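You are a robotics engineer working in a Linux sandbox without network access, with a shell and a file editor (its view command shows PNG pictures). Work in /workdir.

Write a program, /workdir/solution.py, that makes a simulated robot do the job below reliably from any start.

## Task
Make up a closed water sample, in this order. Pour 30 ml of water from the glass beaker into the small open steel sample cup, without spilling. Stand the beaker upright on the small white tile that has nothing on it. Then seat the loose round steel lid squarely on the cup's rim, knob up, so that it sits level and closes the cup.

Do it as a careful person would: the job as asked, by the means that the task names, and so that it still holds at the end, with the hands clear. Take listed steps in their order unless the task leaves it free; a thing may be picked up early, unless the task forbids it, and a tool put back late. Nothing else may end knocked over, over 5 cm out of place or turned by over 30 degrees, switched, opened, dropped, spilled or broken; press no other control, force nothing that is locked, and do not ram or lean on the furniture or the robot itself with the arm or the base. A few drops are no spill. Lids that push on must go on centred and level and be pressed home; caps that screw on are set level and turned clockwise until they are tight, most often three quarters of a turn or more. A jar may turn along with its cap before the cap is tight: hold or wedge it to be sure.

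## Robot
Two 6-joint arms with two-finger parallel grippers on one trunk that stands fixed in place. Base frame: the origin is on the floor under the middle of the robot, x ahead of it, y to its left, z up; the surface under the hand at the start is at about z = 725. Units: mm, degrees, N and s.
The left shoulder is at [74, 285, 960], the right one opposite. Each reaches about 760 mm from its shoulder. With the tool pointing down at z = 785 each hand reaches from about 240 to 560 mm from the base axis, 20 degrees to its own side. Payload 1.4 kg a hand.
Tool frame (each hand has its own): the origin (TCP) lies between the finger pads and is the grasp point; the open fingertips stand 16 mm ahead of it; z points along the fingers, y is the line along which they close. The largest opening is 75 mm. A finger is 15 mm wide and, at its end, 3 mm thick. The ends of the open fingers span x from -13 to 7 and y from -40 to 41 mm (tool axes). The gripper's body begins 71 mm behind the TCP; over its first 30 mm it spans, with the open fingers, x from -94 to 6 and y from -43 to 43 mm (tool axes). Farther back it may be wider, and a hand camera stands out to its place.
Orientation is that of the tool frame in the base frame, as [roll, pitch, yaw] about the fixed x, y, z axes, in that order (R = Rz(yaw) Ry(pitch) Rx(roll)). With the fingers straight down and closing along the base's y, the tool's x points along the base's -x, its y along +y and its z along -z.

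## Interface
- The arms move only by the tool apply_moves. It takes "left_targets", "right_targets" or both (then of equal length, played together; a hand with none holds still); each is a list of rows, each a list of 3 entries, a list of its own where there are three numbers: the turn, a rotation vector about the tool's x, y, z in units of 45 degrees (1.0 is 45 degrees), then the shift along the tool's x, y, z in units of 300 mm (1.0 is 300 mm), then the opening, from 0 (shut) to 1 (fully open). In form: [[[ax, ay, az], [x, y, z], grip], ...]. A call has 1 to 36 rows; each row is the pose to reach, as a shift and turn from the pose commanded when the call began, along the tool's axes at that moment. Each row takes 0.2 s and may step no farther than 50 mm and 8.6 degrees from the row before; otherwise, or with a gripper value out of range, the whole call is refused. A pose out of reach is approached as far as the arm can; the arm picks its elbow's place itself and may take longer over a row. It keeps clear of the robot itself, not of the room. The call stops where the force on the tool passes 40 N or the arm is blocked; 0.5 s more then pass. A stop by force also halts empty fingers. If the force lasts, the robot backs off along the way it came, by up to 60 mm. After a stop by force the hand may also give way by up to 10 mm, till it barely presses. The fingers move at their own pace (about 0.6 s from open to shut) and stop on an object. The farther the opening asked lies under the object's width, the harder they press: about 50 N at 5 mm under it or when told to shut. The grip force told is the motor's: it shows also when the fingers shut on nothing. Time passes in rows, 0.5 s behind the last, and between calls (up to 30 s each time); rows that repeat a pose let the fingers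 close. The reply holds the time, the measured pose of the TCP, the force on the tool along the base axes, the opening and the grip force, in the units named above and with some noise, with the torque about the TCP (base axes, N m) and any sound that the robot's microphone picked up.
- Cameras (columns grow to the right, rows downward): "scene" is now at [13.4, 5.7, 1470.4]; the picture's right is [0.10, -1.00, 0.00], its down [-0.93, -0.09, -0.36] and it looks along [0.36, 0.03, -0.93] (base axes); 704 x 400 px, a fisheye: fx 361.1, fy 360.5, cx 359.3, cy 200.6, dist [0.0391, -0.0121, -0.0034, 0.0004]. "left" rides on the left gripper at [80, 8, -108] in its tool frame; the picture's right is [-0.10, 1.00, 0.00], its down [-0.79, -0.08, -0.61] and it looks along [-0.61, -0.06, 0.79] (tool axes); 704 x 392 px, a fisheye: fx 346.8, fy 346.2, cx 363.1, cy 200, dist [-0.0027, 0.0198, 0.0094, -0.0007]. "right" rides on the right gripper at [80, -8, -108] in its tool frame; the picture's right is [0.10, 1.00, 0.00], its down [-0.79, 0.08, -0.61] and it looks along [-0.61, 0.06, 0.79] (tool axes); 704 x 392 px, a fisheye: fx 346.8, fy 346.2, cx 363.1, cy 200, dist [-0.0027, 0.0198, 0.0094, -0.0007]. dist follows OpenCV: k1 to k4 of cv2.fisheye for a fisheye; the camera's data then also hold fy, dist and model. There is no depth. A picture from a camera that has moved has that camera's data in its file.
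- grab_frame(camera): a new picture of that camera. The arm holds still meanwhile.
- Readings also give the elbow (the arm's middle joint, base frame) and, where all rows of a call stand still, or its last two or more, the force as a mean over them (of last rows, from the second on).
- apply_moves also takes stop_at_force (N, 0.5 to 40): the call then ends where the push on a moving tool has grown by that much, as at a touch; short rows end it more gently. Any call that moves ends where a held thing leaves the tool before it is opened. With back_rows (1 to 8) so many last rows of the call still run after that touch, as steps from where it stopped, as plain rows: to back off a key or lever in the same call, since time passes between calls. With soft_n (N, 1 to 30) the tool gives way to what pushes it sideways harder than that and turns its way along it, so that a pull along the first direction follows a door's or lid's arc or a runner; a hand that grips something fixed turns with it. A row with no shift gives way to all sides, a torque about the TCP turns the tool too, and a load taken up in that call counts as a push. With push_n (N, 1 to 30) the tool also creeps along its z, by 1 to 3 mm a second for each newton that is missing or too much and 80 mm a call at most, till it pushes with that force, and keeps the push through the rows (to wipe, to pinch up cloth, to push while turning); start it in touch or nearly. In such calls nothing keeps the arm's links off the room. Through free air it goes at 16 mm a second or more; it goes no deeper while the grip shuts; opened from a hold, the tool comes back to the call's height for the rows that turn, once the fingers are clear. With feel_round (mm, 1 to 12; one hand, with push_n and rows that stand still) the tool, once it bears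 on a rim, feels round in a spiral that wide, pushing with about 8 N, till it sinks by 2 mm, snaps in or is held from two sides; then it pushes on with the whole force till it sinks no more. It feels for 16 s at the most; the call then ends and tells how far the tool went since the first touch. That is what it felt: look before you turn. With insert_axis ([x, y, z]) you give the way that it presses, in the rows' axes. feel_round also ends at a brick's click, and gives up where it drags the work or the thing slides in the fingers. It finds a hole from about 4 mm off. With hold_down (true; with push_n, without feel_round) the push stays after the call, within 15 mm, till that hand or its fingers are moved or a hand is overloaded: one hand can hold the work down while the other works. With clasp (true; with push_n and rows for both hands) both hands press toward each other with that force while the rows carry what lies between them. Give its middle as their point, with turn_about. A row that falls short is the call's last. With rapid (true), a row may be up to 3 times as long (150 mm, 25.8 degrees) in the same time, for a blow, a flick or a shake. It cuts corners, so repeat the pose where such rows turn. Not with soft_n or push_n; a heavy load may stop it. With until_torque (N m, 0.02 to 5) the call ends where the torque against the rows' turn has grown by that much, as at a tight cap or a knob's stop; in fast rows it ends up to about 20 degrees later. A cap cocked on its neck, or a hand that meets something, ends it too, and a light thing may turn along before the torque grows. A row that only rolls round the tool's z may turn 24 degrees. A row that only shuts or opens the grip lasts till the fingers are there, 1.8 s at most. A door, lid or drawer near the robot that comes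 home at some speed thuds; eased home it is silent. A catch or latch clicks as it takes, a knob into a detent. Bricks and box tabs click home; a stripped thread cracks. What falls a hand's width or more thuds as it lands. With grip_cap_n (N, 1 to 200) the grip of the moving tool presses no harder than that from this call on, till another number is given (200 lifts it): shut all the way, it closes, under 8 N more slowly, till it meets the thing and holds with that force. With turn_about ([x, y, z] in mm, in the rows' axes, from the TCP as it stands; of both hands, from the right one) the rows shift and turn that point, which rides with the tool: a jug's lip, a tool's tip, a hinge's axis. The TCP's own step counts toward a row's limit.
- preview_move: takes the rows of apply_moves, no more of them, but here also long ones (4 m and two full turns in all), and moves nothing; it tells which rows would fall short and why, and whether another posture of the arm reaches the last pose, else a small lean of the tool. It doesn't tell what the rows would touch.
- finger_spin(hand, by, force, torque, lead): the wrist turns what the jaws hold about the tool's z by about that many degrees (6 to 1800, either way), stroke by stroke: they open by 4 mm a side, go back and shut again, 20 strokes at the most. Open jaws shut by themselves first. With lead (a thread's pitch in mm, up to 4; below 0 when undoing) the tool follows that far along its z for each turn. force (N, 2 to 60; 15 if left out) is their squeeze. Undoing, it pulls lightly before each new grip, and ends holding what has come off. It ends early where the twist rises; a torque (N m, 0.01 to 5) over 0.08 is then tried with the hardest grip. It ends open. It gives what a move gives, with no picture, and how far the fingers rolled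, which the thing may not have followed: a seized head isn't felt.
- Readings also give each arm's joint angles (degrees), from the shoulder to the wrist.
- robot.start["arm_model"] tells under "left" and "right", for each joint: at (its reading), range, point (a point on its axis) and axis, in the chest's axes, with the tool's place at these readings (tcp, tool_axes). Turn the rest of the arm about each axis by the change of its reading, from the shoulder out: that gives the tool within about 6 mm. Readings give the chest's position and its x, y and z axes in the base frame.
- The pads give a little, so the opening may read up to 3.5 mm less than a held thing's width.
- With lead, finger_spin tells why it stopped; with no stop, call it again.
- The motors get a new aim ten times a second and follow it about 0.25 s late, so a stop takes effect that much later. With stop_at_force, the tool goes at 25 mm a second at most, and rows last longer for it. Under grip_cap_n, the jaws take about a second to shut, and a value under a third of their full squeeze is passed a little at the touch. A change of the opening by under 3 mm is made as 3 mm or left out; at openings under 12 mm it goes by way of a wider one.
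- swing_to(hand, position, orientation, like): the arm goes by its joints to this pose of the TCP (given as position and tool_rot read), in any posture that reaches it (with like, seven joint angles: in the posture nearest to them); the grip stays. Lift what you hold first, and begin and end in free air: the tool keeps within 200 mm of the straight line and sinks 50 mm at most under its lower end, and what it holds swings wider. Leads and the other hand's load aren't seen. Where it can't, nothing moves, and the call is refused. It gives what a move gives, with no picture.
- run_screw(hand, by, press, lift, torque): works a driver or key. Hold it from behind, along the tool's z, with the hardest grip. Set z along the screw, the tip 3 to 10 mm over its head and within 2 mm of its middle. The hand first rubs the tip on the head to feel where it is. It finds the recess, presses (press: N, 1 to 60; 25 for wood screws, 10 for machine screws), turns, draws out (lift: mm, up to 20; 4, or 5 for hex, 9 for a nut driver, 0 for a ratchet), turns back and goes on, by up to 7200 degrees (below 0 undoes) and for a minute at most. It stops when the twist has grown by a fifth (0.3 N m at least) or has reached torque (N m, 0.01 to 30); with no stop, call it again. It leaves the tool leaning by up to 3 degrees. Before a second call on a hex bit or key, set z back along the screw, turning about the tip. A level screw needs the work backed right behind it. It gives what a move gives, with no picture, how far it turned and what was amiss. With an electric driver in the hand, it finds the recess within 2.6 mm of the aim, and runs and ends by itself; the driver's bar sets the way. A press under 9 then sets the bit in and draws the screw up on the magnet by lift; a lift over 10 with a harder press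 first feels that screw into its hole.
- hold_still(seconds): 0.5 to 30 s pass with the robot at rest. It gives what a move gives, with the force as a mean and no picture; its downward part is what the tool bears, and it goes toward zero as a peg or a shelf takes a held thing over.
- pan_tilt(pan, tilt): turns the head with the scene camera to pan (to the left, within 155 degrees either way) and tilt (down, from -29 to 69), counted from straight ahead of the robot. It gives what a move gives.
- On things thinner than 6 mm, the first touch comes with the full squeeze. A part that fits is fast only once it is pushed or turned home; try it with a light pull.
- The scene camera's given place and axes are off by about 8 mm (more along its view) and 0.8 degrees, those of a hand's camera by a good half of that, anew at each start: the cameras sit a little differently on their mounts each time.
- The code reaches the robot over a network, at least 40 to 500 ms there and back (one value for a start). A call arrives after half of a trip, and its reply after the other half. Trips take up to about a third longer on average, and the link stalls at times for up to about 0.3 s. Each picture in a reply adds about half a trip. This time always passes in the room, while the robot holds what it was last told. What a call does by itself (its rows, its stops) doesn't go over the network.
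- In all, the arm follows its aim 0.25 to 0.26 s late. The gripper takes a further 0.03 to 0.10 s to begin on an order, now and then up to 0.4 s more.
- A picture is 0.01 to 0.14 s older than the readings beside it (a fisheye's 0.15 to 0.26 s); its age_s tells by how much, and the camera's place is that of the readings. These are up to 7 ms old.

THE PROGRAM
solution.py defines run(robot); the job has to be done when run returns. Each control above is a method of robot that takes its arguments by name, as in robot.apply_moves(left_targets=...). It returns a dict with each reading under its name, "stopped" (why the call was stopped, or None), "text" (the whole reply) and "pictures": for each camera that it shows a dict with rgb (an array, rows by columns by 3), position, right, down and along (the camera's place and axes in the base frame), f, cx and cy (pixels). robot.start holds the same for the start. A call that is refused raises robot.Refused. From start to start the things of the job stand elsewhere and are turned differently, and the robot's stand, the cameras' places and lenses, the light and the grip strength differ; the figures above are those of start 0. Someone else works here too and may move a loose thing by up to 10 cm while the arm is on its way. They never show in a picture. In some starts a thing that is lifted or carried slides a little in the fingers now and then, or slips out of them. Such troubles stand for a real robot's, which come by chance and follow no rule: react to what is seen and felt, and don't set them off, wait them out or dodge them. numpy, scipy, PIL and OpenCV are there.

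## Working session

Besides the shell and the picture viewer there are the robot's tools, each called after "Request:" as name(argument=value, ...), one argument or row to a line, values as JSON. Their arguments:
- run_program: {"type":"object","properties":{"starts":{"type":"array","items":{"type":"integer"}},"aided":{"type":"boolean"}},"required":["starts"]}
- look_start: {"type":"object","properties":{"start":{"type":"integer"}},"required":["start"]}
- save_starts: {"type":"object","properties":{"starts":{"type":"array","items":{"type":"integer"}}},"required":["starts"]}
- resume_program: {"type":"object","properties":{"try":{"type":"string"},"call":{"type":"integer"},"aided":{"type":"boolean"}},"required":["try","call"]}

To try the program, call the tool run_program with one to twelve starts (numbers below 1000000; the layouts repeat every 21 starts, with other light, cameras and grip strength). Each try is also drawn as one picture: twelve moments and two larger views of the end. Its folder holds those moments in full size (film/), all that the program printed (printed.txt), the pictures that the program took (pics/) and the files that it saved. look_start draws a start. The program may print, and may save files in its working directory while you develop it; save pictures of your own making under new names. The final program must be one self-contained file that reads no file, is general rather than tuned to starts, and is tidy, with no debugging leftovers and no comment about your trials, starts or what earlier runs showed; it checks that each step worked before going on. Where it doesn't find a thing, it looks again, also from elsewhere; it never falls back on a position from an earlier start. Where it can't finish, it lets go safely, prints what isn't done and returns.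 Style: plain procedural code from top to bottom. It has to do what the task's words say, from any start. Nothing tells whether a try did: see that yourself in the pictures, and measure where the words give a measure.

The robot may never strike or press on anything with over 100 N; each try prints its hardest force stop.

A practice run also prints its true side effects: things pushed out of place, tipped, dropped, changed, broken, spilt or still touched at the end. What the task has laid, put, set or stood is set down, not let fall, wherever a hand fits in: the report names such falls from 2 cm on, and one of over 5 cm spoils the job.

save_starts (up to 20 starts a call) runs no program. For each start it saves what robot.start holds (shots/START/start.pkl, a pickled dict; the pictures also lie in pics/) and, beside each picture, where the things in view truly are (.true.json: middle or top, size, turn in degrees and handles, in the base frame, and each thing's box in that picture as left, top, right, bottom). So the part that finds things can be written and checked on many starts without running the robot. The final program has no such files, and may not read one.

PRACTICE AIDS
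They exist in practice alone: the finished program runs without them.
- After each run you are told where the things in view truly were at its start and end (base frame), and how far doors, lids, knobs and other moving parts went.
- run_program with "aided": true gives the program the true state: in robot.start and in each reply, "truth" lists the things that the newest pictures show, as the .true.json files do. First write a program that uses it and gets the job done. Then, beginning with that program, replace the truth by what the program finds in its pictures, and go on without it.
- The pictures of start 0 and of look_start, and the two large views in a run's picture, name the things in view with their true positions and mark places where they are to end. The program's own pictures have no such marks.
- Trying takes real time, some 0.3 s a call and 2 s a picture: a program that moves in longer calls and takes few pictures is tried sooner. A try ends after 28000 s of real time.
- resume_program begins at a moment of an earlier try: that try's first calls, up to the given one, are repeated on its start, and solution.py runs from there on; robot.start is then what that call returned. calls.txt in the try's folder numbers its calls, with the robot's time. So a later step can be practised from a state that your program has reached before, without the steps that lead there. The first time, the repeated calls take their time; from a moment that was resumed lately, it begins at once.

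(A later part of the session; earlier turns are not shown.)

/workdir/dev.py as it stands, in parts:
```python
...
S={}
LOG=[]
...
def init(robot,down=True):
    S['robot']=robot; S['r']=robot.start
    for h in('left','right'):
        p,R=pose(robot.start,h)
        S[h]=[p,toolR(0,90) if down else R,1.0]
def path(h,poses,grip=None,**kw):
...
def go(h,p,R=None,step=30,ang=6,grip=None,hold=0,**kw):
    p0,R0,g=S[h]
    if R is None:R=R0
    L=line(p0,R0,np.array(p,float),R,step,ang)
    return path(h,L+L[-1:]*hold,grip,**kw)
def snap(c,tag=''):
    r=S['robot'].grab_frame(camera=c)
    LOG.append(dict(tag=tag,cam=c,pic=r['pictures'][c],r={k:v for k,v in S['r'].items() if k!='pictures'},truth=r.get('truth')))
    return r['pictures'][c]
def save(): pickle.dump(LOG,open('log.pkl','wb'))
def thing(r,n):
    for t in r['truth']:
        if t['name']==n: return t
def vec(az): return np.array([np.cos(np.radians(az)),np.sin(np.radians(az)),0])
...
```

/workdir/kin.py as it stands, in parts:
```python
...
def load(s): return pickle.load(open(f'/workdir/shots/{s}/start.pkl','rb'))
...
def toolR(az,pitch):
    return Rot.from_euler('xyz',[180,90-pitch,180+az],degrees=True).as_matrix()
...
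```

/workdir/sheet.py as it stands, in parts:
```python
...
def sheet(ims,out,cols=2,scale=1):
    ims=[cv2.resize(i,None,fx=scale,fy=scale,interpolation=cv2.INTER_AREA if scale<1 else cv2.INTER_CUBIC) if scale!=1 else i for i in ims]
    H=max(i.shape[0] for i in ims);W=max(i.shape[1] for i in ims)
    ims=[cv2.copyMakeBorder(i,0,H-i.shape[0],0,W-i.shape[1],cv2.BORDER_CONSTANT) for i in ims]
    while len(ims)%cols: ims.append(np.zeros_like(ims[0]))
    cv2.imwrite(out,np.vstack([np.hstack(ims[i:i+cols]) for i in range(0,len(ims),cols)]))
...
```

View /workdir/view/s.png

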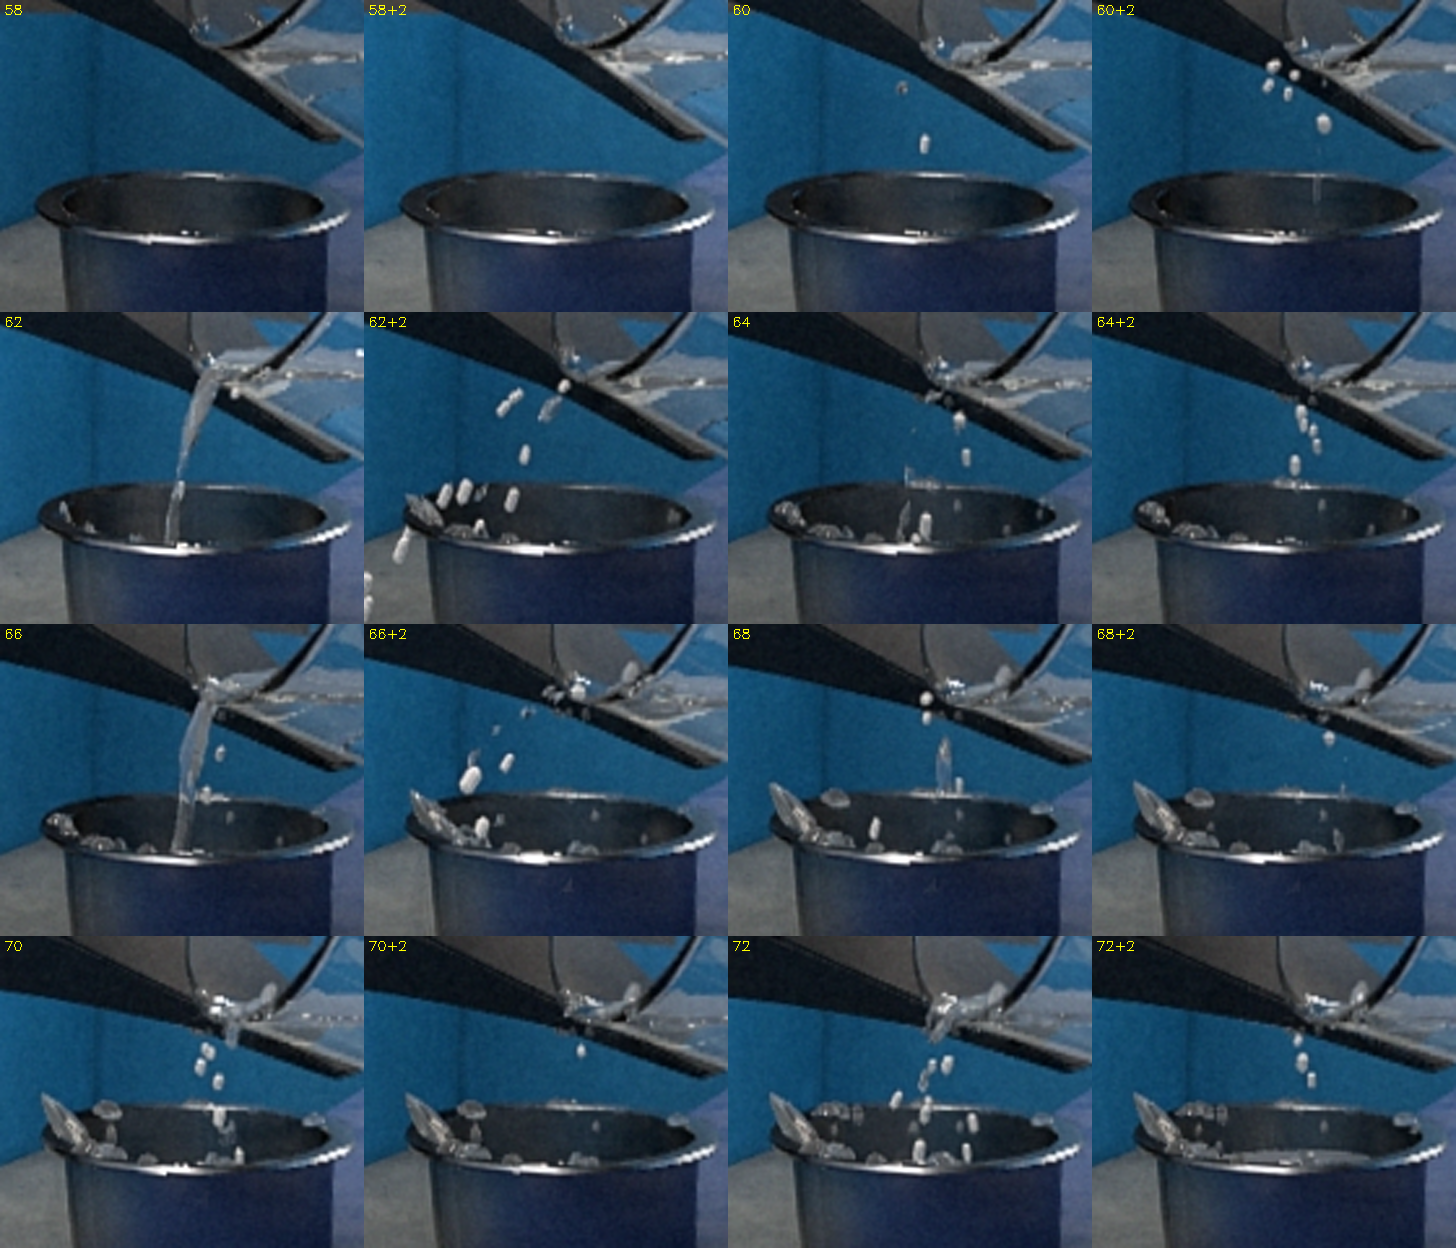

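```bash
cd /workdir; python3 - <<'E'
import pickle,cv2,numpy as np
from sheet import *
from kin import *
from scipy.spatial.transform import Rotation as Rot
for c in ('left','right'):
  for s in range(0,21,4):
    d=load(s);p=d['pictures'][c]
    R=Rot.from_euler('xyz',d[c+'_tool_rot'],degrees=True).as_matrix()
    print(c,s,np.round(R.T@(p['position']-d[c+'_position']),1),np.round(R.T@p['along'],3),np.round(R.T@p['right'],3),p['f'],p['fy'],p['cx'],p['cy'],p['dist'],p['rgb'].shape)
ims=[]
for c in ('left','right'):
    A=np.array([cv2.cvtColor(load(s)['pictures'][c]['rgb'],cv2.COLOR_RGB2BGR) for s in range(21)]).astype(float)
    ims.append(np.clip((A.mean(0)/255)**.6*255,0,255).astype(np.uint8))
    ims.append(np.clip((A[8]/255)**.6*255,0,255).astype(np.uint8))
sheet(ims,'view/s.png',2)
E
```

```text
left 0 [  80.5    7.7 -107.9] [-0.609 -0.059  0.791] [-0.097  0.995 -0.001] 346.8 346.2 363.1 200.0 [-0.0027  0.0198  0.0094 -0.0007] (392, 704, 3)
left 4 [  79.8    8.2 -108.1] [-0.611 -0.059  0.79 ] [-0.097  0.995 -0.   ] 346.8 346.2 363.1 200.0 [-0.0027  0.0198  0.0094 -0.0007] (392, 704, 3)
left 8 [  79.4    7.6 -108. ] [-0.609 -0.06   0.791] [-0.099  0.995 -0.001] 346.8 346.2 363.1 200.0 [-0.0027  0.0198  0.0094 -0.0007] (392, 704, 3)
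left 12 [  79.9    7.1 -108.1] [-0.611 -0.06   0.789] [-0.097  0.995  0.001] 346.8 346.2 363.1 200.0 [-0.0027  0.0198  0.0094 -0.0007] (392, 704, 3)
left 16 [  79.5    8.5 -107.7] [-0.608 -0.061  0.792] [-0.099  0.995  0.001] 346.8 346.2 363.1 200.0 [-0.0027  0.0198  0.0094 -0.0007] (392, 704, 3)
left 20 [  79.9    8.2 -108. ] [-0.61  -0.059  0.791] [-0.097  0.995 -0.001] 346.8 346.2 363.1 200.0 [-0.0027  0.0198  0.0094 -0.0007] (392, 704, 3)
right 0 [  80.6   -8.  -107.7] [-0.609  0.061  0.791] [ 0.099  0.995 -0.001] 346.8 346.2 363.1 200.0 [-0.0027  0.0198  0.0094 -0.0007] (392, 704, 3)
right 4 [  79.8   -6.7 -108. ] [-0.61  0.06  0.79] [ 0.097  0.995 -0.   ] 346.8 346.2 363.1 200.0 [-0.0027  0.0198  0.0094 -0.0007] (392, 704, 3)
right 8 [  78.9   -7.7 -107.9] [-0.61   0.06   0.791] [ 0.096  0.995 -0.001] 346.8 346.2 363.1 200.0 [-0.0027  0.0198  0.0094 -0.0007] (392, 704, 3)
right 12 [  79.8   -9.2 -107.6] [-0.611  0.061  0.789] [0.099 0.995 0.   ] 346.8 346.2 363.1 200.0 [-0.0027  0.0198  0.0094 -0.0007] (392, 704, 3)
right 16 [  79.6   -7.3 -108. ] [-0.609  0.06   0.791] [ 0.097  0.995 -0.001] 346.8 346.2 363.1 200.0 [-0.0027  0.0198  0.0094 -0.0007] (392, 704, 3)
right 20 [  80.5   -6.9 -107.8] [-0.609  0.061  0.79 ] [ 0.098  0.995 -0.001] 346.8 346.2 363.1 200.0 [-0.0027  0.0198  0.0094 -0.0007] (392, 704, 3)
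```

View /workdir/view/s.png

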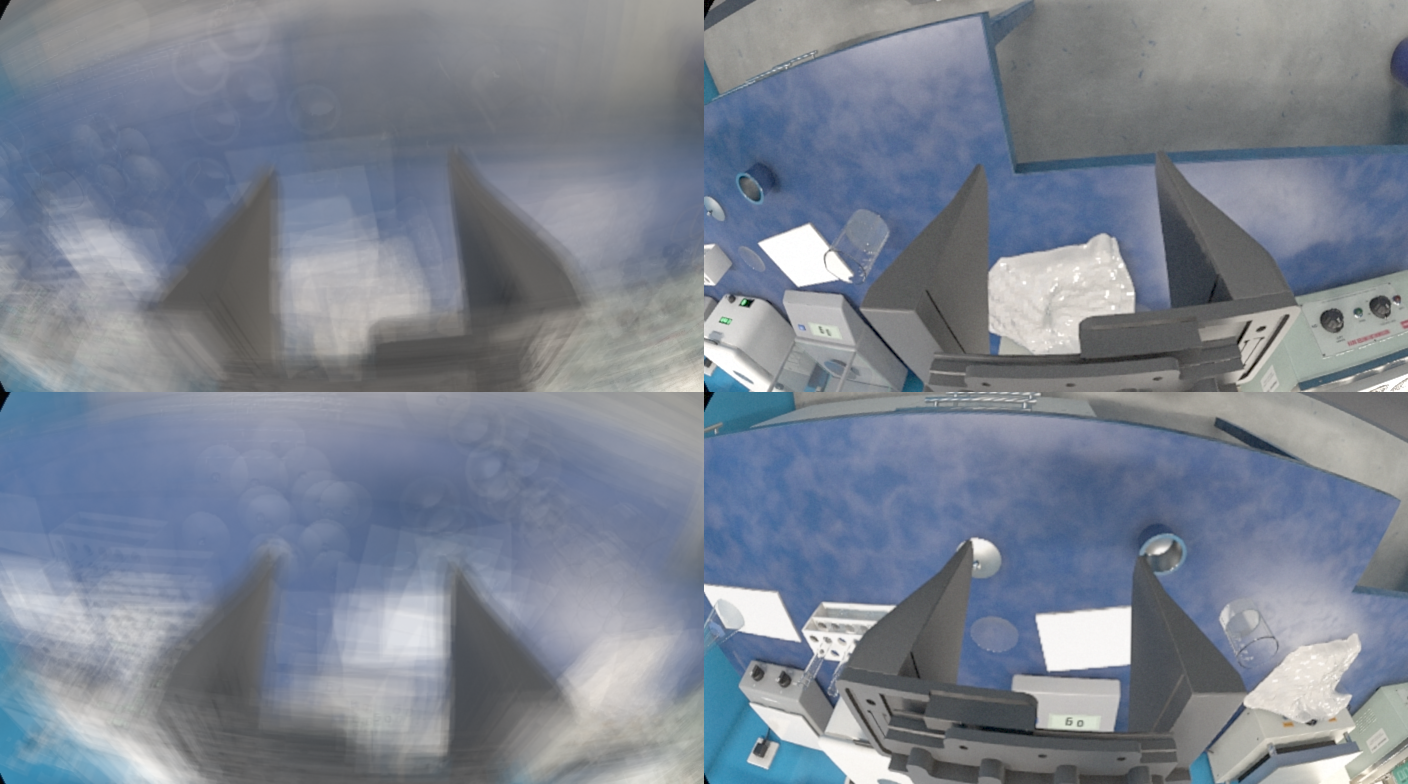

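```bash
cd /workdir; cat > solution.py <<'E'
import sys; sys.path.insert(0,'/workdir')
import dev, builtins
from dev import *
dev.print=lambda *a,**k:None
def run(robot):
    try: body(robot)
    finally: save()
def body(robot):
    init(robot)
    S['r']=robot.pan_tilt(pan=0,tilt=62)
    go('left',[250,430,1000]); go('right',[250,-430,1000])
    snap('scene','survey')
    T=dict(truth=LOG[-1]['truth'])
    b,c,l,t=[np.array(thing(T,n)['centre']) for n in('lab beaker','steel sample cup','flat cup lid','small white tile')]
    for g in (1,.5,0,1):
        go('left',S['left'][0],grip=g,hold=3); go('right',S['right'][0],grip=g,hold=3); snap('left',f'f{g}'); snap('right',f'f{g}')
    go('right',[l[0]-10,l[1],900]); snap('right','lid'); go('right',[l[0]-10,l[1],800]); snap('right','lid')
    go('right',[c[0]-10,c[1],900]); snap('right','cup'); go('right',[c[0]-10,c[1],830]); snap('right','cup')
    go('right',[c[0]+40,c[1]-130,870]); snap('right','watch')
    go('right',[250,-430,1000])
    az=np.degrees(np.arctan2(b[1]-300,b[0]-60)); u=vec(az)
    if np.hypot(b[0]-60,b[1]-300)<330: az=-55; u=vec(az)
    g=np.array([b[0],b[1],725+52.])
    go('left',g-u*50+[0,0,150],toolR(az,75)); snap('left','b75')
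    go('left',g-u*70+[0,0,100],toolR(az,55)); snap('left','b55')
    go('left',g-u*80+[0,0,70],toolR(az,35)); snap('left','b35')
    go('left',g-u*70,toolR(az,35)); snap('left','pre')
E
```

```text
(no output)
```

Request:
run_program(
  starts=[21,22,23,24,25,26],
  aided=true,
)

```text
start 21: the program ran to its end; ended at 37 s after 39 calls; force stops 0; side effects: none; picture: runs/009_start21/film.png
truly, at the start (base frame, mm): lab beaker middle [336.0, 38.0, 772.0], turned 98.0 degrees; steel sample cup middle [375.0, -151.0, 746.0], turned -48.0 degrees; small white tile middle [549.0, -67.0, 728.0], turned -95.0 degrees; flat cup lid middle [308.0, -347.0, 737.0], turned -122.0 degrees; sixth sample cup rim top [375.0, -151.0, 766.0], turned -163.0 degrees; test tube middle [515.0, -463.0, 804.0], turned 161.0 degrees; test tube middle [516.0, -493.0, 804.0], turned 161.0 degrees; test tube middle [518.0, -523.0, 804.0], turned 161.0 degrees; test tube middle [550.0, -491.0, 804.0], turned 147.0 degrees; watch glass middle [540.0, -310.0, 730.0], turned -90.0 degrees; test tube middle [556.0, -551.0, 804.0], turned 111.0 degrees; test tube middle [525.0, -583.0, 804.0], turned 110.0 degrees; test tube rack middle [540.0, -540.0, 762.0], turned -87.0 degrees; test tube middle [557.0, -611.0, 804.0], turned 147.0 degrees; napkin pack middle [619.0, 373.0, 776.0], turned -81.0 degrees; lab balance tare button middle [716.0, -240.0, 786.0], slid to -0.0 (shut 0.0, open 2.0)
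truly, at the end (base frame, mm): lab beaker middle [336.0, 38.0, 772.0], turned 98.0 degrees; steel sample cup middle [375.0, -151.0, 746.0], turned -48.0 degrees; small white tile middle [549.0, -67.0, 728.0], turned -95.0 degrees; flat cup lid middle [308.0, -347.0, 737.0], turned -122.0 degrees; sixth sample cup rim top [375.0, -151.0, 766.0], turned -163.0 degrees; test tube middle [515.0, -463.0, 804.0], turned 161.0 degrees; test tube middle [516.0, -493.0, 804.0], turned 161.0 degrees; test tube middle [518.0, -523.0, 804.0], turned 161.0 degrees; test tube middle [550.0, -491.0, 804.0], turned 147.0 degrees; test tube middle [525.0, -583.0, 804.0], turned 110.0 degrees; test tube middle [556.0, -551.0, 804.0], turned 111.0 degrees; test tube rack middle [540.0, -540.0, 762.0], turned -87.0 degrees; test tube middle [557.0, -611.0, 804.0], turned 147.0 degrees; watch glass middle [540.0, -310.0, 730.0], turned -90.0 degrees
truly, parts that move: lab balance tare button slides from 0 (shut) to 2 (open) mm: -0 at the start, -0 to -0 on the way, -0 at the end; second drawer slides from 0 (shut) to 455 (open) mm: 0 at the start, 0 to 0 on the way, 0 at the end; centrifuge speed knob turns from 0 (shut) to 270 (open) degrees: 0 at the start, 0 to 0 on the way, 0 at the end

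start 22: the program ran to its end; ended at 40 s after 39 calls; force stops 0; side effects: none; picture: runs/009_start22/film.png
truly, at the start (base frame, mm): lab beaker middle [494.0, 205.0, 772.0], turned -107.0 degrees; steel sample cup middle [439.0, 44.0, 746.0], turned -56.0 degrees; small white tile middle [685.0, 3.0, 728.0], turned -87.0 degrees; flat cup lid middle [431.0, -223.0, 737.0], turned 128.0 degrees; sixth sample cup rim top [439.0, 44.0, 766.0], turned -171.0 degrees
truly, at the end (base frame, mm): lab beaker middle [494.0, 205.0, 772.0], turned -107.0 degrees; steel sample cup middle [439.0, 44.0, 746.0], turned -56.0 degrees; small white tile middle [685.0, 3.0, 728.0], turned -87.0 degrees; flat cup lid middle [452.0, -311.0, 737.0], turned 137.0 degrees; sixth sample cup rim top [439.0, 44.0, 766.0], turned -171.0 degrees; napkin pack middle [769.0, 423.0, 776.0], turned -81.0 degrees
truly, parts that move: top drawer slides from 0 (shut) to 455 (open) mm: 0 at the start, 0 to 0 on the way, 0 at the end; second drawer slides from 0 (shut) to 455 (open) mm: 0 at the start, 0 to 0 on the way, 0 at the end; lab balance tare button slides from 0 (shut) to 2 (open) mm: -0 at the start, -0 to -0 on the way, -0 at the end

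start 23: the program ran to its end; ended at 39 s after 39 calls; force stops 0; side effects: none; picture: runs/009_start23/film.png
truly, at the start (base frame, mm): lab beaker middle [364.0, 91.0, 772.0], turned 56.0 degrees; steel sample cup middle [416.0, -163.0, 746.0], turned -116.0 degrees; small white tile middle [580.0, -168.0, 728.0], turned -96.0 degrees; flat cup lid middle [315.0, -360.0, 737.0], turned 108.0 degrees; sixth sample cup rim top [416.0, -163.0, 766.0], turned 129.0 degrees; watch glass middle [590.0, -360.0, 730.0], turned -90.0 degrees; test tube middle [565.0, -513.0, 804.0], turned 161.0 degrees; test tube middle [566.0, -543.0, 804.0], turned 161.0 degrees; test tube middle [568.0, -573.0, 804.0], turned 161.0 degrees; test tube middle [600.0, -541.0, 804.0], turned 147.0 degrees; top drawer middle [501.0, -425.0, 616.0], slid to 0.0 (shut 0.0, open 455.0)
truly, at the end (base frame, mm): lab beaker middle [364.0, 91.0, 772.0], turned 56.0 degrees; steel sample cup middle [416.0, -163.0, 746.0], turned -116.0 degrees; small white tile middle [580.0, -168.0, 728.0], turned -96.0 degrees; flat cup lid middle [315.0, -360.0, 737.0], turned 108.0 degrees; sixth sample cup rim top [416.0, -163.0, 766.0], turned 129.0 degrees; test tube middle [565.0, -513.0, 804.0], turned 161.0 degrees; test tube middle [566.0, -543.0, 804.0], turned 161.0 degrees; test tube middle [568.0, -573.0, 804.0], turned 161.0 degrees; test tube middle [600.0, -541.0, 804.0], turned 147.0 degrees; napkin pack middle [669.0, 323.0, 776.0], turned -81.0 degrees; test tube middle [575.0, -633.0, 804.0], turned 110.0 degrees; watch glass middle [590.0, -360.0, 730.0], turned -90.0 degrees; test tube middle [606.0, -601.0, 804.0], turned 111.0 degrees; test tube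 rack middle [590.0, -590.0, 762.0], turned -87.0 degrees
truly, parts that move: top drawer slides from 0 (shut) to 455 (open) mm: 0 at the start, 0 to 0 on the way, 0 at the end; second drawer slides from 0 (shut) to 455 (open) mm: 0 at the start, 0 to 0 on the way, 0 at the end; lab balance tare button slides from 0 (shut) to 2 (open) mm: -0 at the start, -0 to -0 on the way, -0 at the end

start 24: the program ran to its end; ended at 44 s after 39 calls; force stops 0; side effects: none; picture: runs/009_start24/film.png
truly, at the start (base frame, mm): lab beaker middle [397.0, 41.0, 772.0], turned 139.0 degrees; steel sample cup middle [332.0, -82.0, 746.0], turned 178.0 degrees; small white tile middle [530.0, -112.0, 728.0], turned 175.0 degrees; flat cup lid middle [451.0, -265.0, 737.0], turned 60.0 degrees; sixth sample cup rim top [332.0, -82.0, 766.0], turned 63.0 degrees; watch glass middle [590.0, -360.0, 730.0], turned -90.0 degrees; test tube middle [565.0, -513.0, 804.0], turned 161.0 degrees; test tube middle [566.0, -543.0, 804.0], turned 161.0 degrees; napkin pack middle [669.0, 323.0, 776.0], turned -81.0 degrees; top drawer middle [501.0, -425.0, 616.0], slid to 0.0 (shut 0.0, open 455.0); test tube middle [600.0, -541.0, 804.0], turned 147.0 degrees
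truly, at the end (base frame, mm): lab beaker middle [397.0, 41.0, 772.0], turned 139.0 degrees; steel sample cup middle [332.0, -82.0, 746.0], turned 178.0 degrees; small white tile middle [530.0, -112.0, 728.0], turned 175.0 degrees; flat cup lid middle [451.0, -265.0, 737.0], turned 60.0 degrees; sixth sample cup rim top [332.0, -82.0, 766.0], turned 63.0 degrees; test tube middle [565.0, -513.0, 804.0], turned 161.0 degrees; test tube middle [566.0, -543.0, 804.0], turned 161.0 degrees; test tube middle [568.0, -573.0, 804.0], turned 161.0 degrees; test tube middle [600.0, -541.0, 804.0], turned 147.0 degrees; test tube middle [575.0, -633.0, 804.0], turned 110.0 degrees; napkin pack middle [669.0, 323.0, 776.0], turned -81.0 degrees; watch glass middle [590.0, -360.0, 730.0], turned -90.0 degrees; test tube middle [606.0, -601.0, 804.0], turned 111.0 degrees; test tube rack middle [590.0, -590.0, 762.0], turned -87.0 degrees
truly, parts that move: top drawer slides from 0 (shut) to 455 (open) mm: 0 at the start, 0 to 0 on the way, 0 at the end; lab balance tare button slides from 0 (shut) to 2 (open) mm: -0 at the start, -0 to -0 on the way, -0 at the end; second drawer slides from 0 (shut) to 455 (open) mm: 0 at the start, 0 to 0 on the way, 0 at the end

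start 25: the program ran to its end; ended at 43 s after 39 calls; force stops 0; side effects: none; picture: runs/009_start25/film.png
truly, at the start (base frame, mm): lab beaker middle [374.0, 124.0, 772.0], turned 72.0 degrees; steel sample cup middle [327.0, -49.0, 746.0], turned -49.0 degrees; small white tile middle [540.0, -40.0, 728.0], turned 82.0 degrees; flat cup lid middle [283.0, -153.0, 737.0], turned 93.0 degrees; sixth sample cup rim top [327.0, -49.0, 766.0], turned -164.0 degrees; watch glass middle [540.0, -260.0, 730.0], turned -90.0 degrees; test tube middle [515.0, -413.0, 804.0], turned 161.0 degrees; test tube middle [516.0, -443.0, 804.0], turned 161.0 degrees; napkin pack middle [619.0, 423.0, 776.0], turned -81.0 degrees; test tube middle [550.0, -441.0, 804.0], turned 147.0 degrees; test tube middle [518.0, -473.0, 804.0], turned 161.0 degrees; top drawer middle [451.0, -325.0, 616.0], slid to 0.0 (shut 0.0, open 455.0)
truly, at the end (base frame, mm): lab beaker middle [374.0, 124.0, 772.0], turned 72.0 degrees; steel sample cup middle [327.0, -49.0, 746.0], turned -49.0 degrees; small white tile middle [540.0, -40.0, 728.0], turned 82.0 degrees; flat cup lid middle [283.0, -153.0, 737.0], turned 93.0 degrees; sixth sample cup rim top [327.0, -49.0, 766.0], turned -164.0 degrees; test tube middle [515.0, -413.0, 804.0], turned 161.0 degrees; test tube middle [516.0, -443.0, 804.0], turned 161.0 degrees; test tube middle [518.0, -473.0, 804.0], turned 161.0 degrees; test tube middle [525.0, -533.0, 804.0], turned 110.0 degrees; test tube middle [550.0, -441.0, 804.0], turned 147.0 degrees; test tube middle [556.0, -501.0, 804.0], turned 111.0 degrees; test tube rack middle [540.0, -490.0, 762.0], turned -87.0 degrees; test tube middle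 [557.0, -561.0, 804.0], turned 147.0 degrees; napkin pack middle [619.0, 423.0, 776.0], turned -81.0 degrees; watch glass middle [540.0, -260.0, 730.0], turned -90.0 degrees
truly, parts that move: top drawer slides from 0 (shut) to 455 (open) mm: 0 at the start, 0 to 0 on the way, 0 at the end; second drawer slides from 0 (shut) to 455 (open) mm: 0 at the start, 0 to 0 on the way, 0 at the end; lab balance tare button slides from 0 (shut) to 2 (open) mm: -0 at the start, -0 to -0 on the way, -0 at the end

start 26: the program ran to its end; ended at 46 s after 39 calls; force stops 0; side effects: none; picture: runs/009_start26/film.png
truly, at the start (base frame, mm): lab beaker middle [280.0, 260.0, 772.0], turned -47.0 degrees; steel sample cup middle [330.0, -5.0, 746.0], turned 115.0 degrees; small white tile middle [556.0, -19.0, 728.0], turned -89.0 degrees; flat cup lid middle [447.0, -208.0, 737.0], turned 21.0 degrees; sixth sample cup rim top [330.0, -5.0, 766.0], turned 0.0 degrees; watch glass middle [540.0, -260.0, 730.0], turned -90.0 degrees; test tube middle [515.0, -412.0, 804.0], turned 161.0 degrees; test tube middle [516.0, -443.0, 804.0], turned 161.0 degrees; test tube middle [550.0, -441.0, 804.0], turned 147.0 degrees; test tube middle [518.0, -473.0, 804.0], turned 161.0 degrees
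truly, at the end (base frame, mm): lab beaker middle [280.0, 260.0, 772.0], turned -47.0 degrees; steel sample cup middle [330.0, -5.0, 746.0], turned 115.0 degrees; small white tile middle [556.0, -19.0, 728.0], turned -89.0 degrees; flat cup lid middle [447.0, -208.0, 737.0], turned 21.0 degrees; sixth sample cup rim top [330.0, -5.0, 766.0], turned 0.0 degrees; test tube middle [515.0, -412.0, 804.0], turned 161.0 degrees; test tube middle [516.0, -443.0, 804.0], turned 161.0 degrees; test tube middle [518.0, -473.0, 804.0], turned 161.0 degrees; test tube middle [525.0, -533.0, 804.0], turned 110.0 degrees; test tube middle [550.0, -441.0, 804.0], turned 147.0 degrees; test tube middle [556.0, -501.0, 804.0], turned 111.0 degrees; test tube rack middle [540.0, -490.0, 762.0], turned -87.0 degrees; test tube middle [557.0, -561.0, 804.0], turned 147.0 degrees; napkin pack middle [619.0, 423.0, 776.0], turned -80.0 degrees; watch glass middle [540.0, -260.0, 730.0], turned -90.0 degrees; top drawer middle [451.0, -325.0, 616.0], slid to 0.0 (shut 0.0, open 455.0)
truly, parts that move: lab balance tare button slides from 0 (shut) to 2 (open) mm: -0 at the start, -0 to -0 on the way, -0 at the end; lab balance side door slides from 0 (shut) to 108 (open) mm: 0 at the start, 0 to 0 on the way, 0 at the end; second drawer slides from 0 (shut) to 455 (open) mm: 0 at the start, 0 to 0 on the way, 0 at the end; top drawer slides from 0 (shut) to 455 (open) mm: 0 at the start, 0 to 0 on the way, 0 at the end
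```

```bash
cd /workdir; python3 sheet.py 009_start23 "i>8 or tag=='f0'" 3 .72
```

```text
(no output)
```

View /workdir/view/s.png

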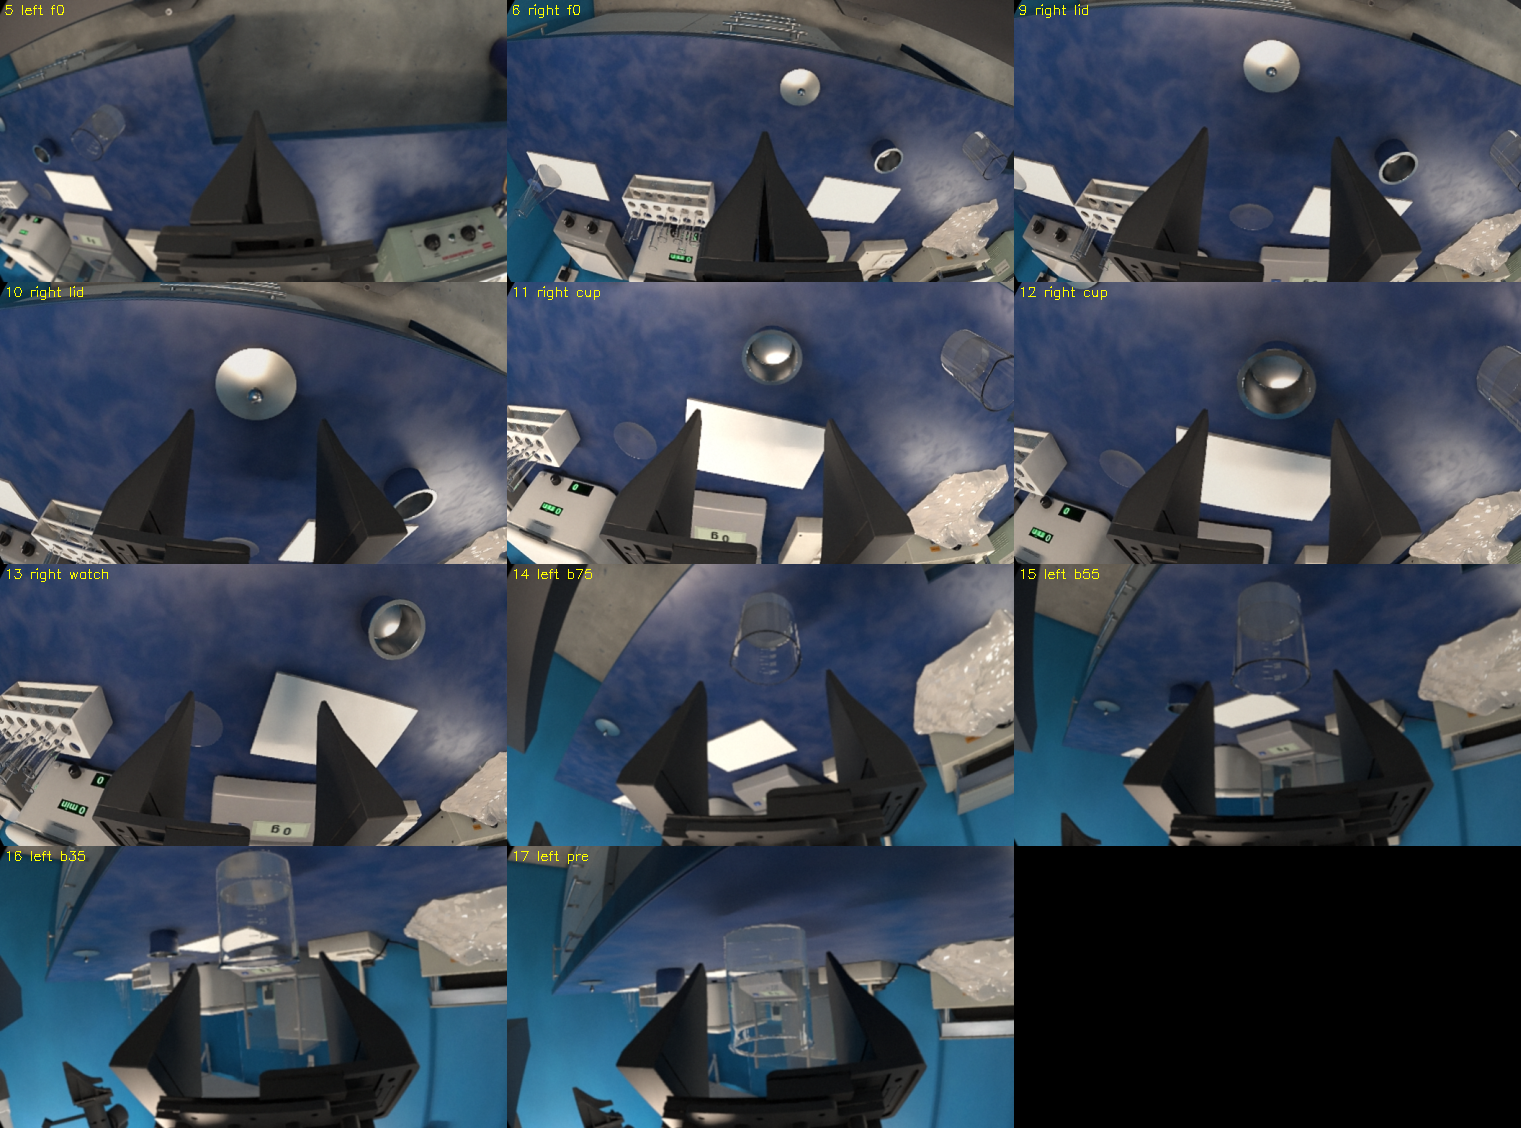

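```bash
cd /workdir; cat > vis.py <<'E'
import numpy as np, cv2
from scipy.spatial.transform import Rotation as Rot
UP=np.array([0.,0.,1.])
def rot(v): return Rot.from_rotvec(np.radians(v)).as_matrix()
def camera(p):
    return dict(img=p['rgb'].astype(np.float32),at=np.array(p['position'],float),
        R=Rot.from_matrix(np.array([p['right'],p['down'],p['along']]).T).as_matrix(),
        f=np.array([p['f'],p.get('fy',p['f'])]),c=np.array([p['cx'],p['cy']]),k=np.array(p['dist']))
def project(cam,P):
    q=(P-cam['at'])@cam['R']
    r=np.hypot(q[...,0],q[...,1])+1e-9
    t=np.arctan2(r,q[...,2]); t2=t*t; k=cam['k']
    d=t*(1+t2*(k[0]+t2*(k[1]+t2*(k[2]+t2*k[3]))))
    return q[...,:2]*(d/r)[...,None]*cam['f']+cam['c']
def rays(cam,uv):
    m=(np.asarray(uv,float)-cam['c'])/cam['f']; d=np.linalg.norm(m,axis=-1)+1e-9; t=d.copy();k=cam['k']
    for _ in range(8):
        t2=t*t; t=d/(1+t2*(k[0]+t2*(k[1]+t2*(k[2]+t2*k[3]))))
    return np.concatenate([m*(np.sin(t)/d)[...,None],np.cos(t)[...,None]],-1)@cam['R'].T
def sample(img,uv):
    uv=np.asarray(uv,np.float32)
    return cv2.remap(img,uv[...,0],uv[...,1],cv2.INTER_CUBIC,borderMode=cv2.BORDER_REPLICATE)
def plan_view(cam,box,z,mm):
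    xs=np.arange(box[0],box[1],mm);ys=np.arange(box[2],box[3],mm)
    P=np.stack([*np.meshgrid(xs,ys,indexing='ij'),np.full((len(xs),len(ys)),z)],-1)
    uv=project(cam,P)
    return sample(cam['img'],uv),P,uv
E
python3 - <<'E'
import pickle,glob
from vis import *
from sheet import *
ims=[]
for d in sorted(glob.glob('runs/009*')):
    e=pickle.load(open(d+'/log.pkl','rb'))[0]
    cam=camera(e['pic'])
    im,P,uv=plan_view(cam,(120,820,-560,420),725,1.4)
    ims.append(np.clip(im[::-1,::-1,::-1],0,255).astype(np.uint8))
sheet(ims,'view/s.png',2)
E
```

```text
(no output)
```

View /workdir/view/s.png

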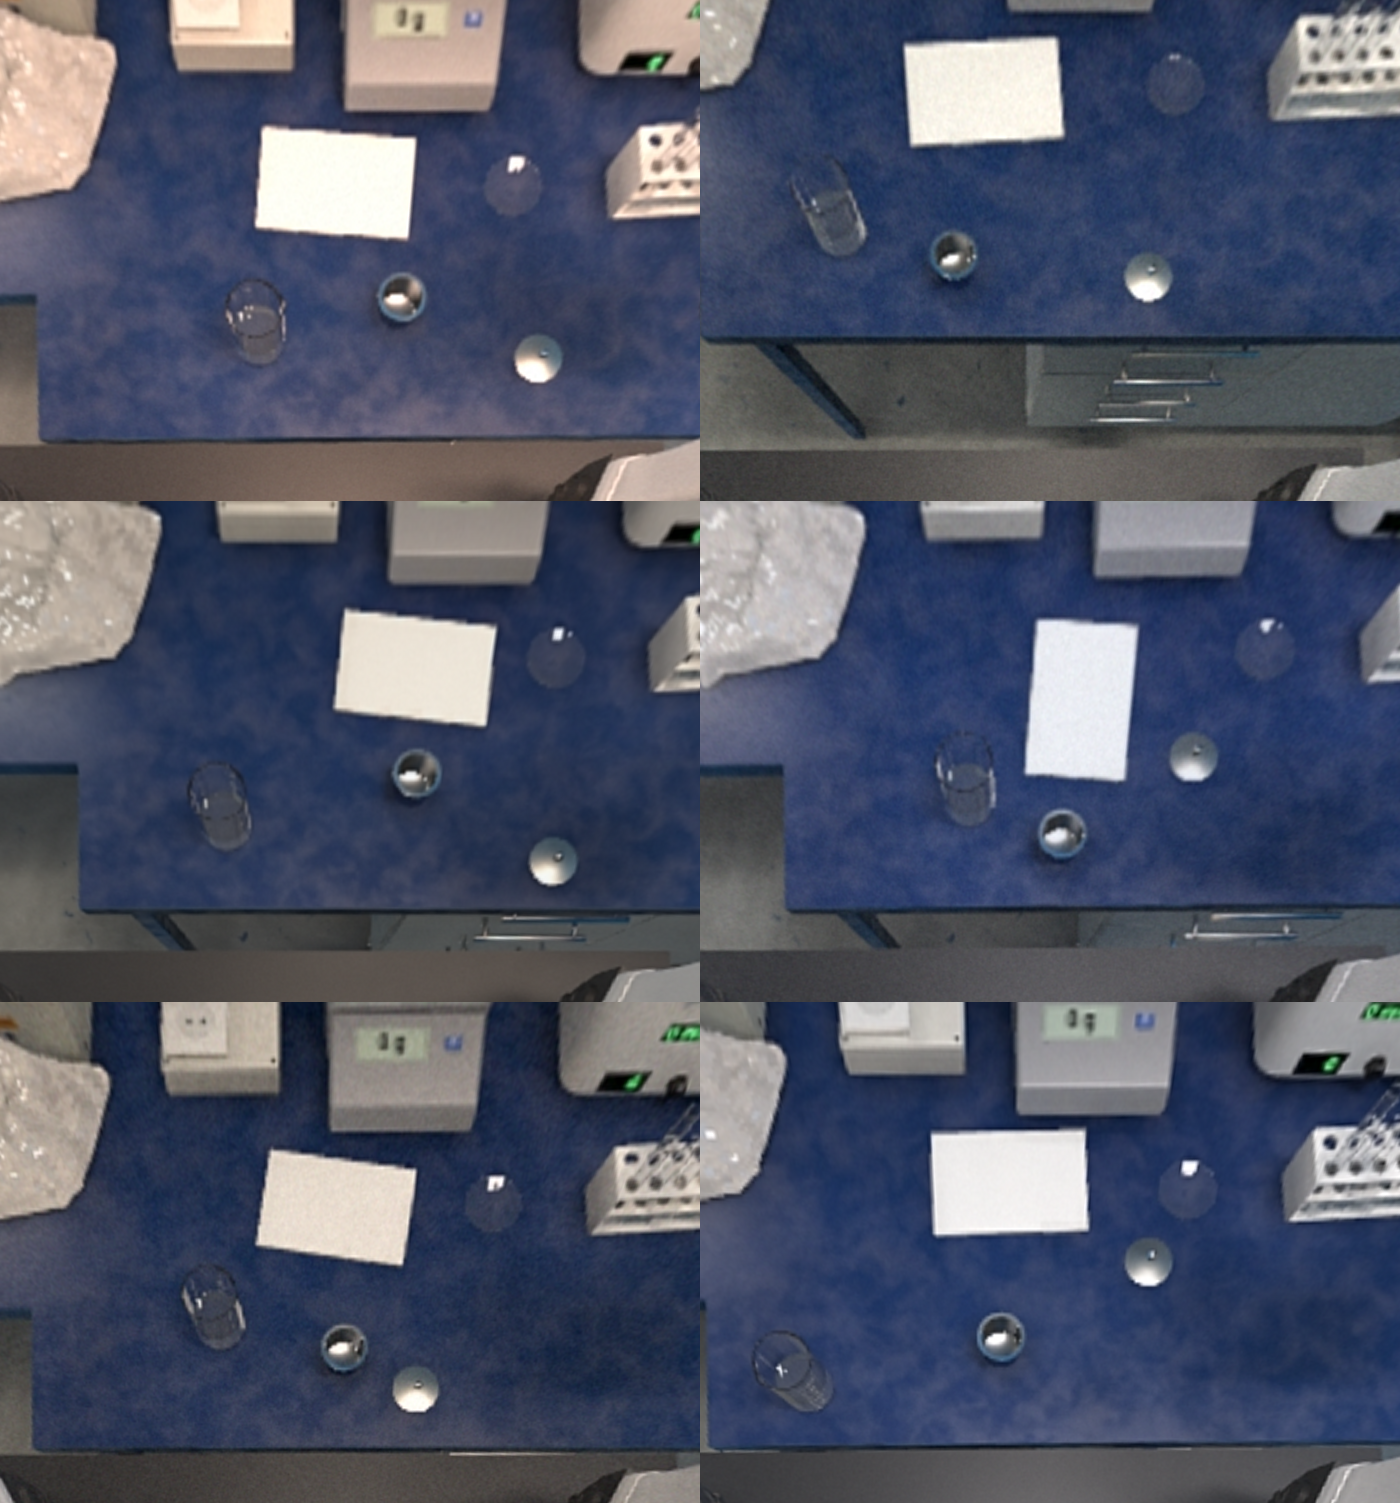

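```bash
cd /workdir; cat > data.py <<'E'
import pickle,glob,json,numpy as np
NAMES={'lab beaker':'beaker','steel sample cup':'cup','flat cup lid':'lid','small white tile':'tile'}
def tdict(things):
    out={}
    for t in things:
        if t['name'] in NAMES: out.setdefault(NAMES[t['name']],t)
    return out
def starts():
    for s in range(21):
        d=pickle.load(open(f'/workdir/shots/{s}/start.pkl','rb'))
        for c in ('scene','left','right'):
            yield dict(id=f's{s}{c[0]}',cam=c,tag='start',pic=d['pictures'][c],r=d,T=tdict(json.load(open(f'/workdir/shots/{s}/pics/000_{c}.true.json'))['things']))
def logs(pat):
    for d in sorted(glob.glob(f'/workdir/runs/{pat}*')):
        try: L=pickle.load(open(d+'/log.pkl','rb'))
        except FileNotFoundError: continue
        for i,e in enumerate(L):
            e['id']=d.split('/')[-1].replace('_start','.')+f'#{i}'; e['T']=tdict(e['truth'] or []); yield e
E
cat >> vis.py <<'E'
TABLE=725.
def disc(r0,r1,mm):
    n=int(np.ceil(r1/mm))+1
    x,y=np.mgrid[-n:n+1,-n:n+1]*mm; r=np.hypot(x,y)
    w=np.clip((r1-r)/mm+.5,0,1)*np.clip((r-r0)/mm+.5,0,1)
    return (w/w.sum()).astype(np.float32),np.arctan2(y,x)
def mean_in(img,r0,r1,mm): return cv2.filter2D(img,-1,disc(r0,r1,mm)[0])
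def along_ring(field,r,mm):
    w,a=disc(r-1.5,r+1.5,mm)
    return cv2.filter2D(field[0],-1,w*np.cos(2*a))+cv2.filter2D(field[1],-1,w*np.sin(2*a))
def layers(cam,box,z,mm):
    im,P,uv=plan_view(cam,box,z,mm)
    L=cv2.GaussianBlur(np.log(np.maximum(im,0)+15),(0,0),1.0)
    gx,gy=np.gradient(L,axis=(0,1))
    m=(gx*gx+gy*gy).sum(-1); m=m+4*np.median(m)
    edge=((gx*gx-gy*gy).sum(-1)/m,2*(gx*gy).sum(-1)/m)
    xx,xy=np.gradient(gx.mean(-1));yy=np.gradient(gy.mean(-1),axis=1)
    m=np.hypot(xx-yy,2*xy); m=np.hypot(m,2.5*np.median(m))
    dark=((xx-yy)/m,2*xy/m)
    return dict(P=P,edge=edge,dark=dark,light=L.mean(-1),blue=L[...,2]-L[...,0])
def scores(cam,box,mm):
    low,mid,top=[layers(cam,box,TABLE+h,mm) for h in (1,41,94)]
    out={}
    lift=mean_in(low['light'],10,28,mm)-mean_in(low['light'],36,44,mm)
    spread=lambda l,a,b:np.sqrt(np.maximum(mean_in(l**2,a,b,mm)-mean_in(l,a,b,mm)**2,0))
    out['lid']=along_ring(low['edge'],32,mm)*np.clip(lift/.7,0,1)
    out['cup']=(along_ring(mid['edge'],25,mm)+along_ring(mid['edge'],29.5,mm))/2*np.clip(spread(mid['light'],0,21)/.3,0,1)
    grey=mean_in(low['blue'],40,60,mm)-mean_in(low['blue'],0,30,mm)
    out['beaker']=along_ring(top['dark'],34.5,mm)*np.clip(grey/.15,0,1)
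    return out,low['P']
E
cat > t_det.py <<'E'
from vis import *
from data import *
import itertools,sys
def second(S,P,xy):
    d=np.hypot(P[...,0]-xy[0],P[...,1]-xy[1])
    i=np.unravel_index(np.argmax(np.where(d<30,S,-9)),S.shape); j=np.unravel_index(np.argmax(np.where(d>=30,S,-9)),S.shape)
    return f"{S[i]:.2f}({P[i][0]-xy[0]:+3.0f},{P[i][1]-xy[1]:+3.0f})/{S[j]:.2f}@{P[j][0]-xy[0]:+4.0f},{P[j][1]-xy[1]:+4.0f}"
for e in itertools.chain(logs('009'),starts()):
    if e['cam']!='scene': continue
    cam=camera(e['pic'])
    S,P=scores(cam,(120,820,-560,420),2.)
    print(e['id'].ljust(9),' | '.join(k+' '+(second(S[k],P,e['T'][k]['centre']) if k in e['T'] and 'box' in e['T'][k] else '-'*26) for k in S))
E
time python3 t_det.py
```

```text
009.21#0  lid -------------------------- | cup -------------------------- | beaker --------------------------
009.22#0  lid -------------------------- | cup -------------------------- | beaker --------------------------
009.23#0  lid -------------------------- | cup -------------------------- | beaker --------------------------
009.24#0  lid -------------------------- | cup -------------------------- | beaker --------------------------
009.25#0  lid -------------------------- | cup -------------------------- | beaker --------------------------
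009.26#0  lid -------------------------- | cup -------------------------- | beaker --------------------------
s0s       lid 0.83( -4, -1)/0.34@+506, -87 | cup 0.68( -5, +3)/0.50@ -89,-175 | beaker 0.36( -6, +6)/0.39@+182,-598
s1s       lid 0.54(-11, -3)/0.43@+387,+159 | cup 0.60( -5, -8)/0.56@ -41,-256 | beaker 0.45(-12, -7)/0.34@+130,-139
s2s       lid 0.90( +9,-16)/0.51@+487,-150 | cup 0.73( +8,-13)/0.55@-112,-193 | beaker 0.58(+10, -6)/0.34@+206,-192
s3s       lid 0.88( +3, +5)/0.50@ -99,+189 | cup 0.63( +2, +6)/0.51@ +94,-168 | beaker 0.33( +1, +9)/0.35@+143,-433
s4s       lid 0.01(+27, +1)/0.39@ +69,+113 | cup 0.71( +5,+13)/0.34@+177,-331 | beaker 0.66(+10,+18)/0.34@+222, -94
s5s       lid 0.86( -1, +2)/0.39@ -99,+206 | cup 0.67( -4, +7)/0.49@ +90,-187 | beaker 0.51( -2, +6)/0.33@+162, -26
s6s       lid 0.89( -2,+10)/0.41@+102,+314 | cup 0.69( +4, +3)/0.60@-100,-283 | beaker 0.61( +1, +5)/0.40@+313,-101
s7s       lid 0.85( +1, -1)/0.42@ -57,+249 | cup 0.75( +5, -1)/0.58@ +55,-235 | beaker 0.53( +3, -4)/0.46@+291,-278
s8s       lid 0.27( +6, +8)/0.50@+342,-106 | cup 0.67( +4, +4)/0.39@ +36,-210 | beaker 0.46( +8,+10)/0.35@+132,-180
s9s       lid 0.78( -4,+18)/0.31@+178, +82 | cup 0.73( -8,+16)/0.60@ -46, -70 | beaker 0.39(-21, +3)/0.41@+361,-149
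s10s      lid 0.89(+10, +8)/0.33@-106,+206 | cup 0.74(+10, +8)/0.51@+114,-180 | beaker 0.37(+12, +7)/0.38@+246,-231
s11s      lid 0.86( +1, -6)/0.50@+317,-158 | cup 0.62( +4, -7)/0.52@ +16,-293 | beaker 0.44( -3, -5)/0.46@+325,-589
s12s      lid 0.87( +6,+21)/0.43@  -6,+267 | cup 0.70( +5,+13)/0.57@ +13,-217 | beaker 0.32( +0,+21)/0.38@+112,-509
s13s      lid 0.48( -4, -9)/0.47@+340,-145 | cup 0.70( +2, -9)/0.35@ -16,-213 | beaker 0.41( +4, -3)/0.37@ +90,-601
s14s      lid 0.88( +3, +5)/0.41@-103,+181 | cup 0.73( -2, +6)/0.58@ +98,-160 | beaker 0.52( -3, +2)/0.35@+121, -16
s15s      lid 0.00(+28, +9)/0.42@+216,+229 | cup 0.55( +7, +0)/0.45@+159, +84 | beaker 0.38( -1, -1)/0.33@+125, -65
s16s      lid 0.18(+17, +5)/0.42@+109,+251 | cup 0.68( +8, +9)/0.44@ +18, +25 | beaker 0.26( +6, +5)/0.36@ +18, -93
s17s      lid -------------------------- | cup 0.68( -2, +8)/0.30@+406,-182 | beaker 0.48( +2,+19)/0.38@+264,-303
s18s      lid 0.90( +8, -6)/0.41@+426,-198 | cup 0.70( +8, -5)/0.49@ -58,-121 | beaker 0.49( +7, -4)/0.41@+105,-416
s19s      lid 0.86(+15,-15)/0.51@-127,+201 | cup 0.69( +8,-12)/0.54@+142,-216 | beaker 0.42( +8,-10)/0.35@+378,-312
s20s      lid 0.86(+14, -1)/0.39@ +46,+323 | cup 0.67(+15, -1)/0.54@ -19,-301 | beaker 0.48(+18, +5)/0.36@+184,-649
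real	0m10.613s
user	0m10.197s
sys	0m0.490s
```

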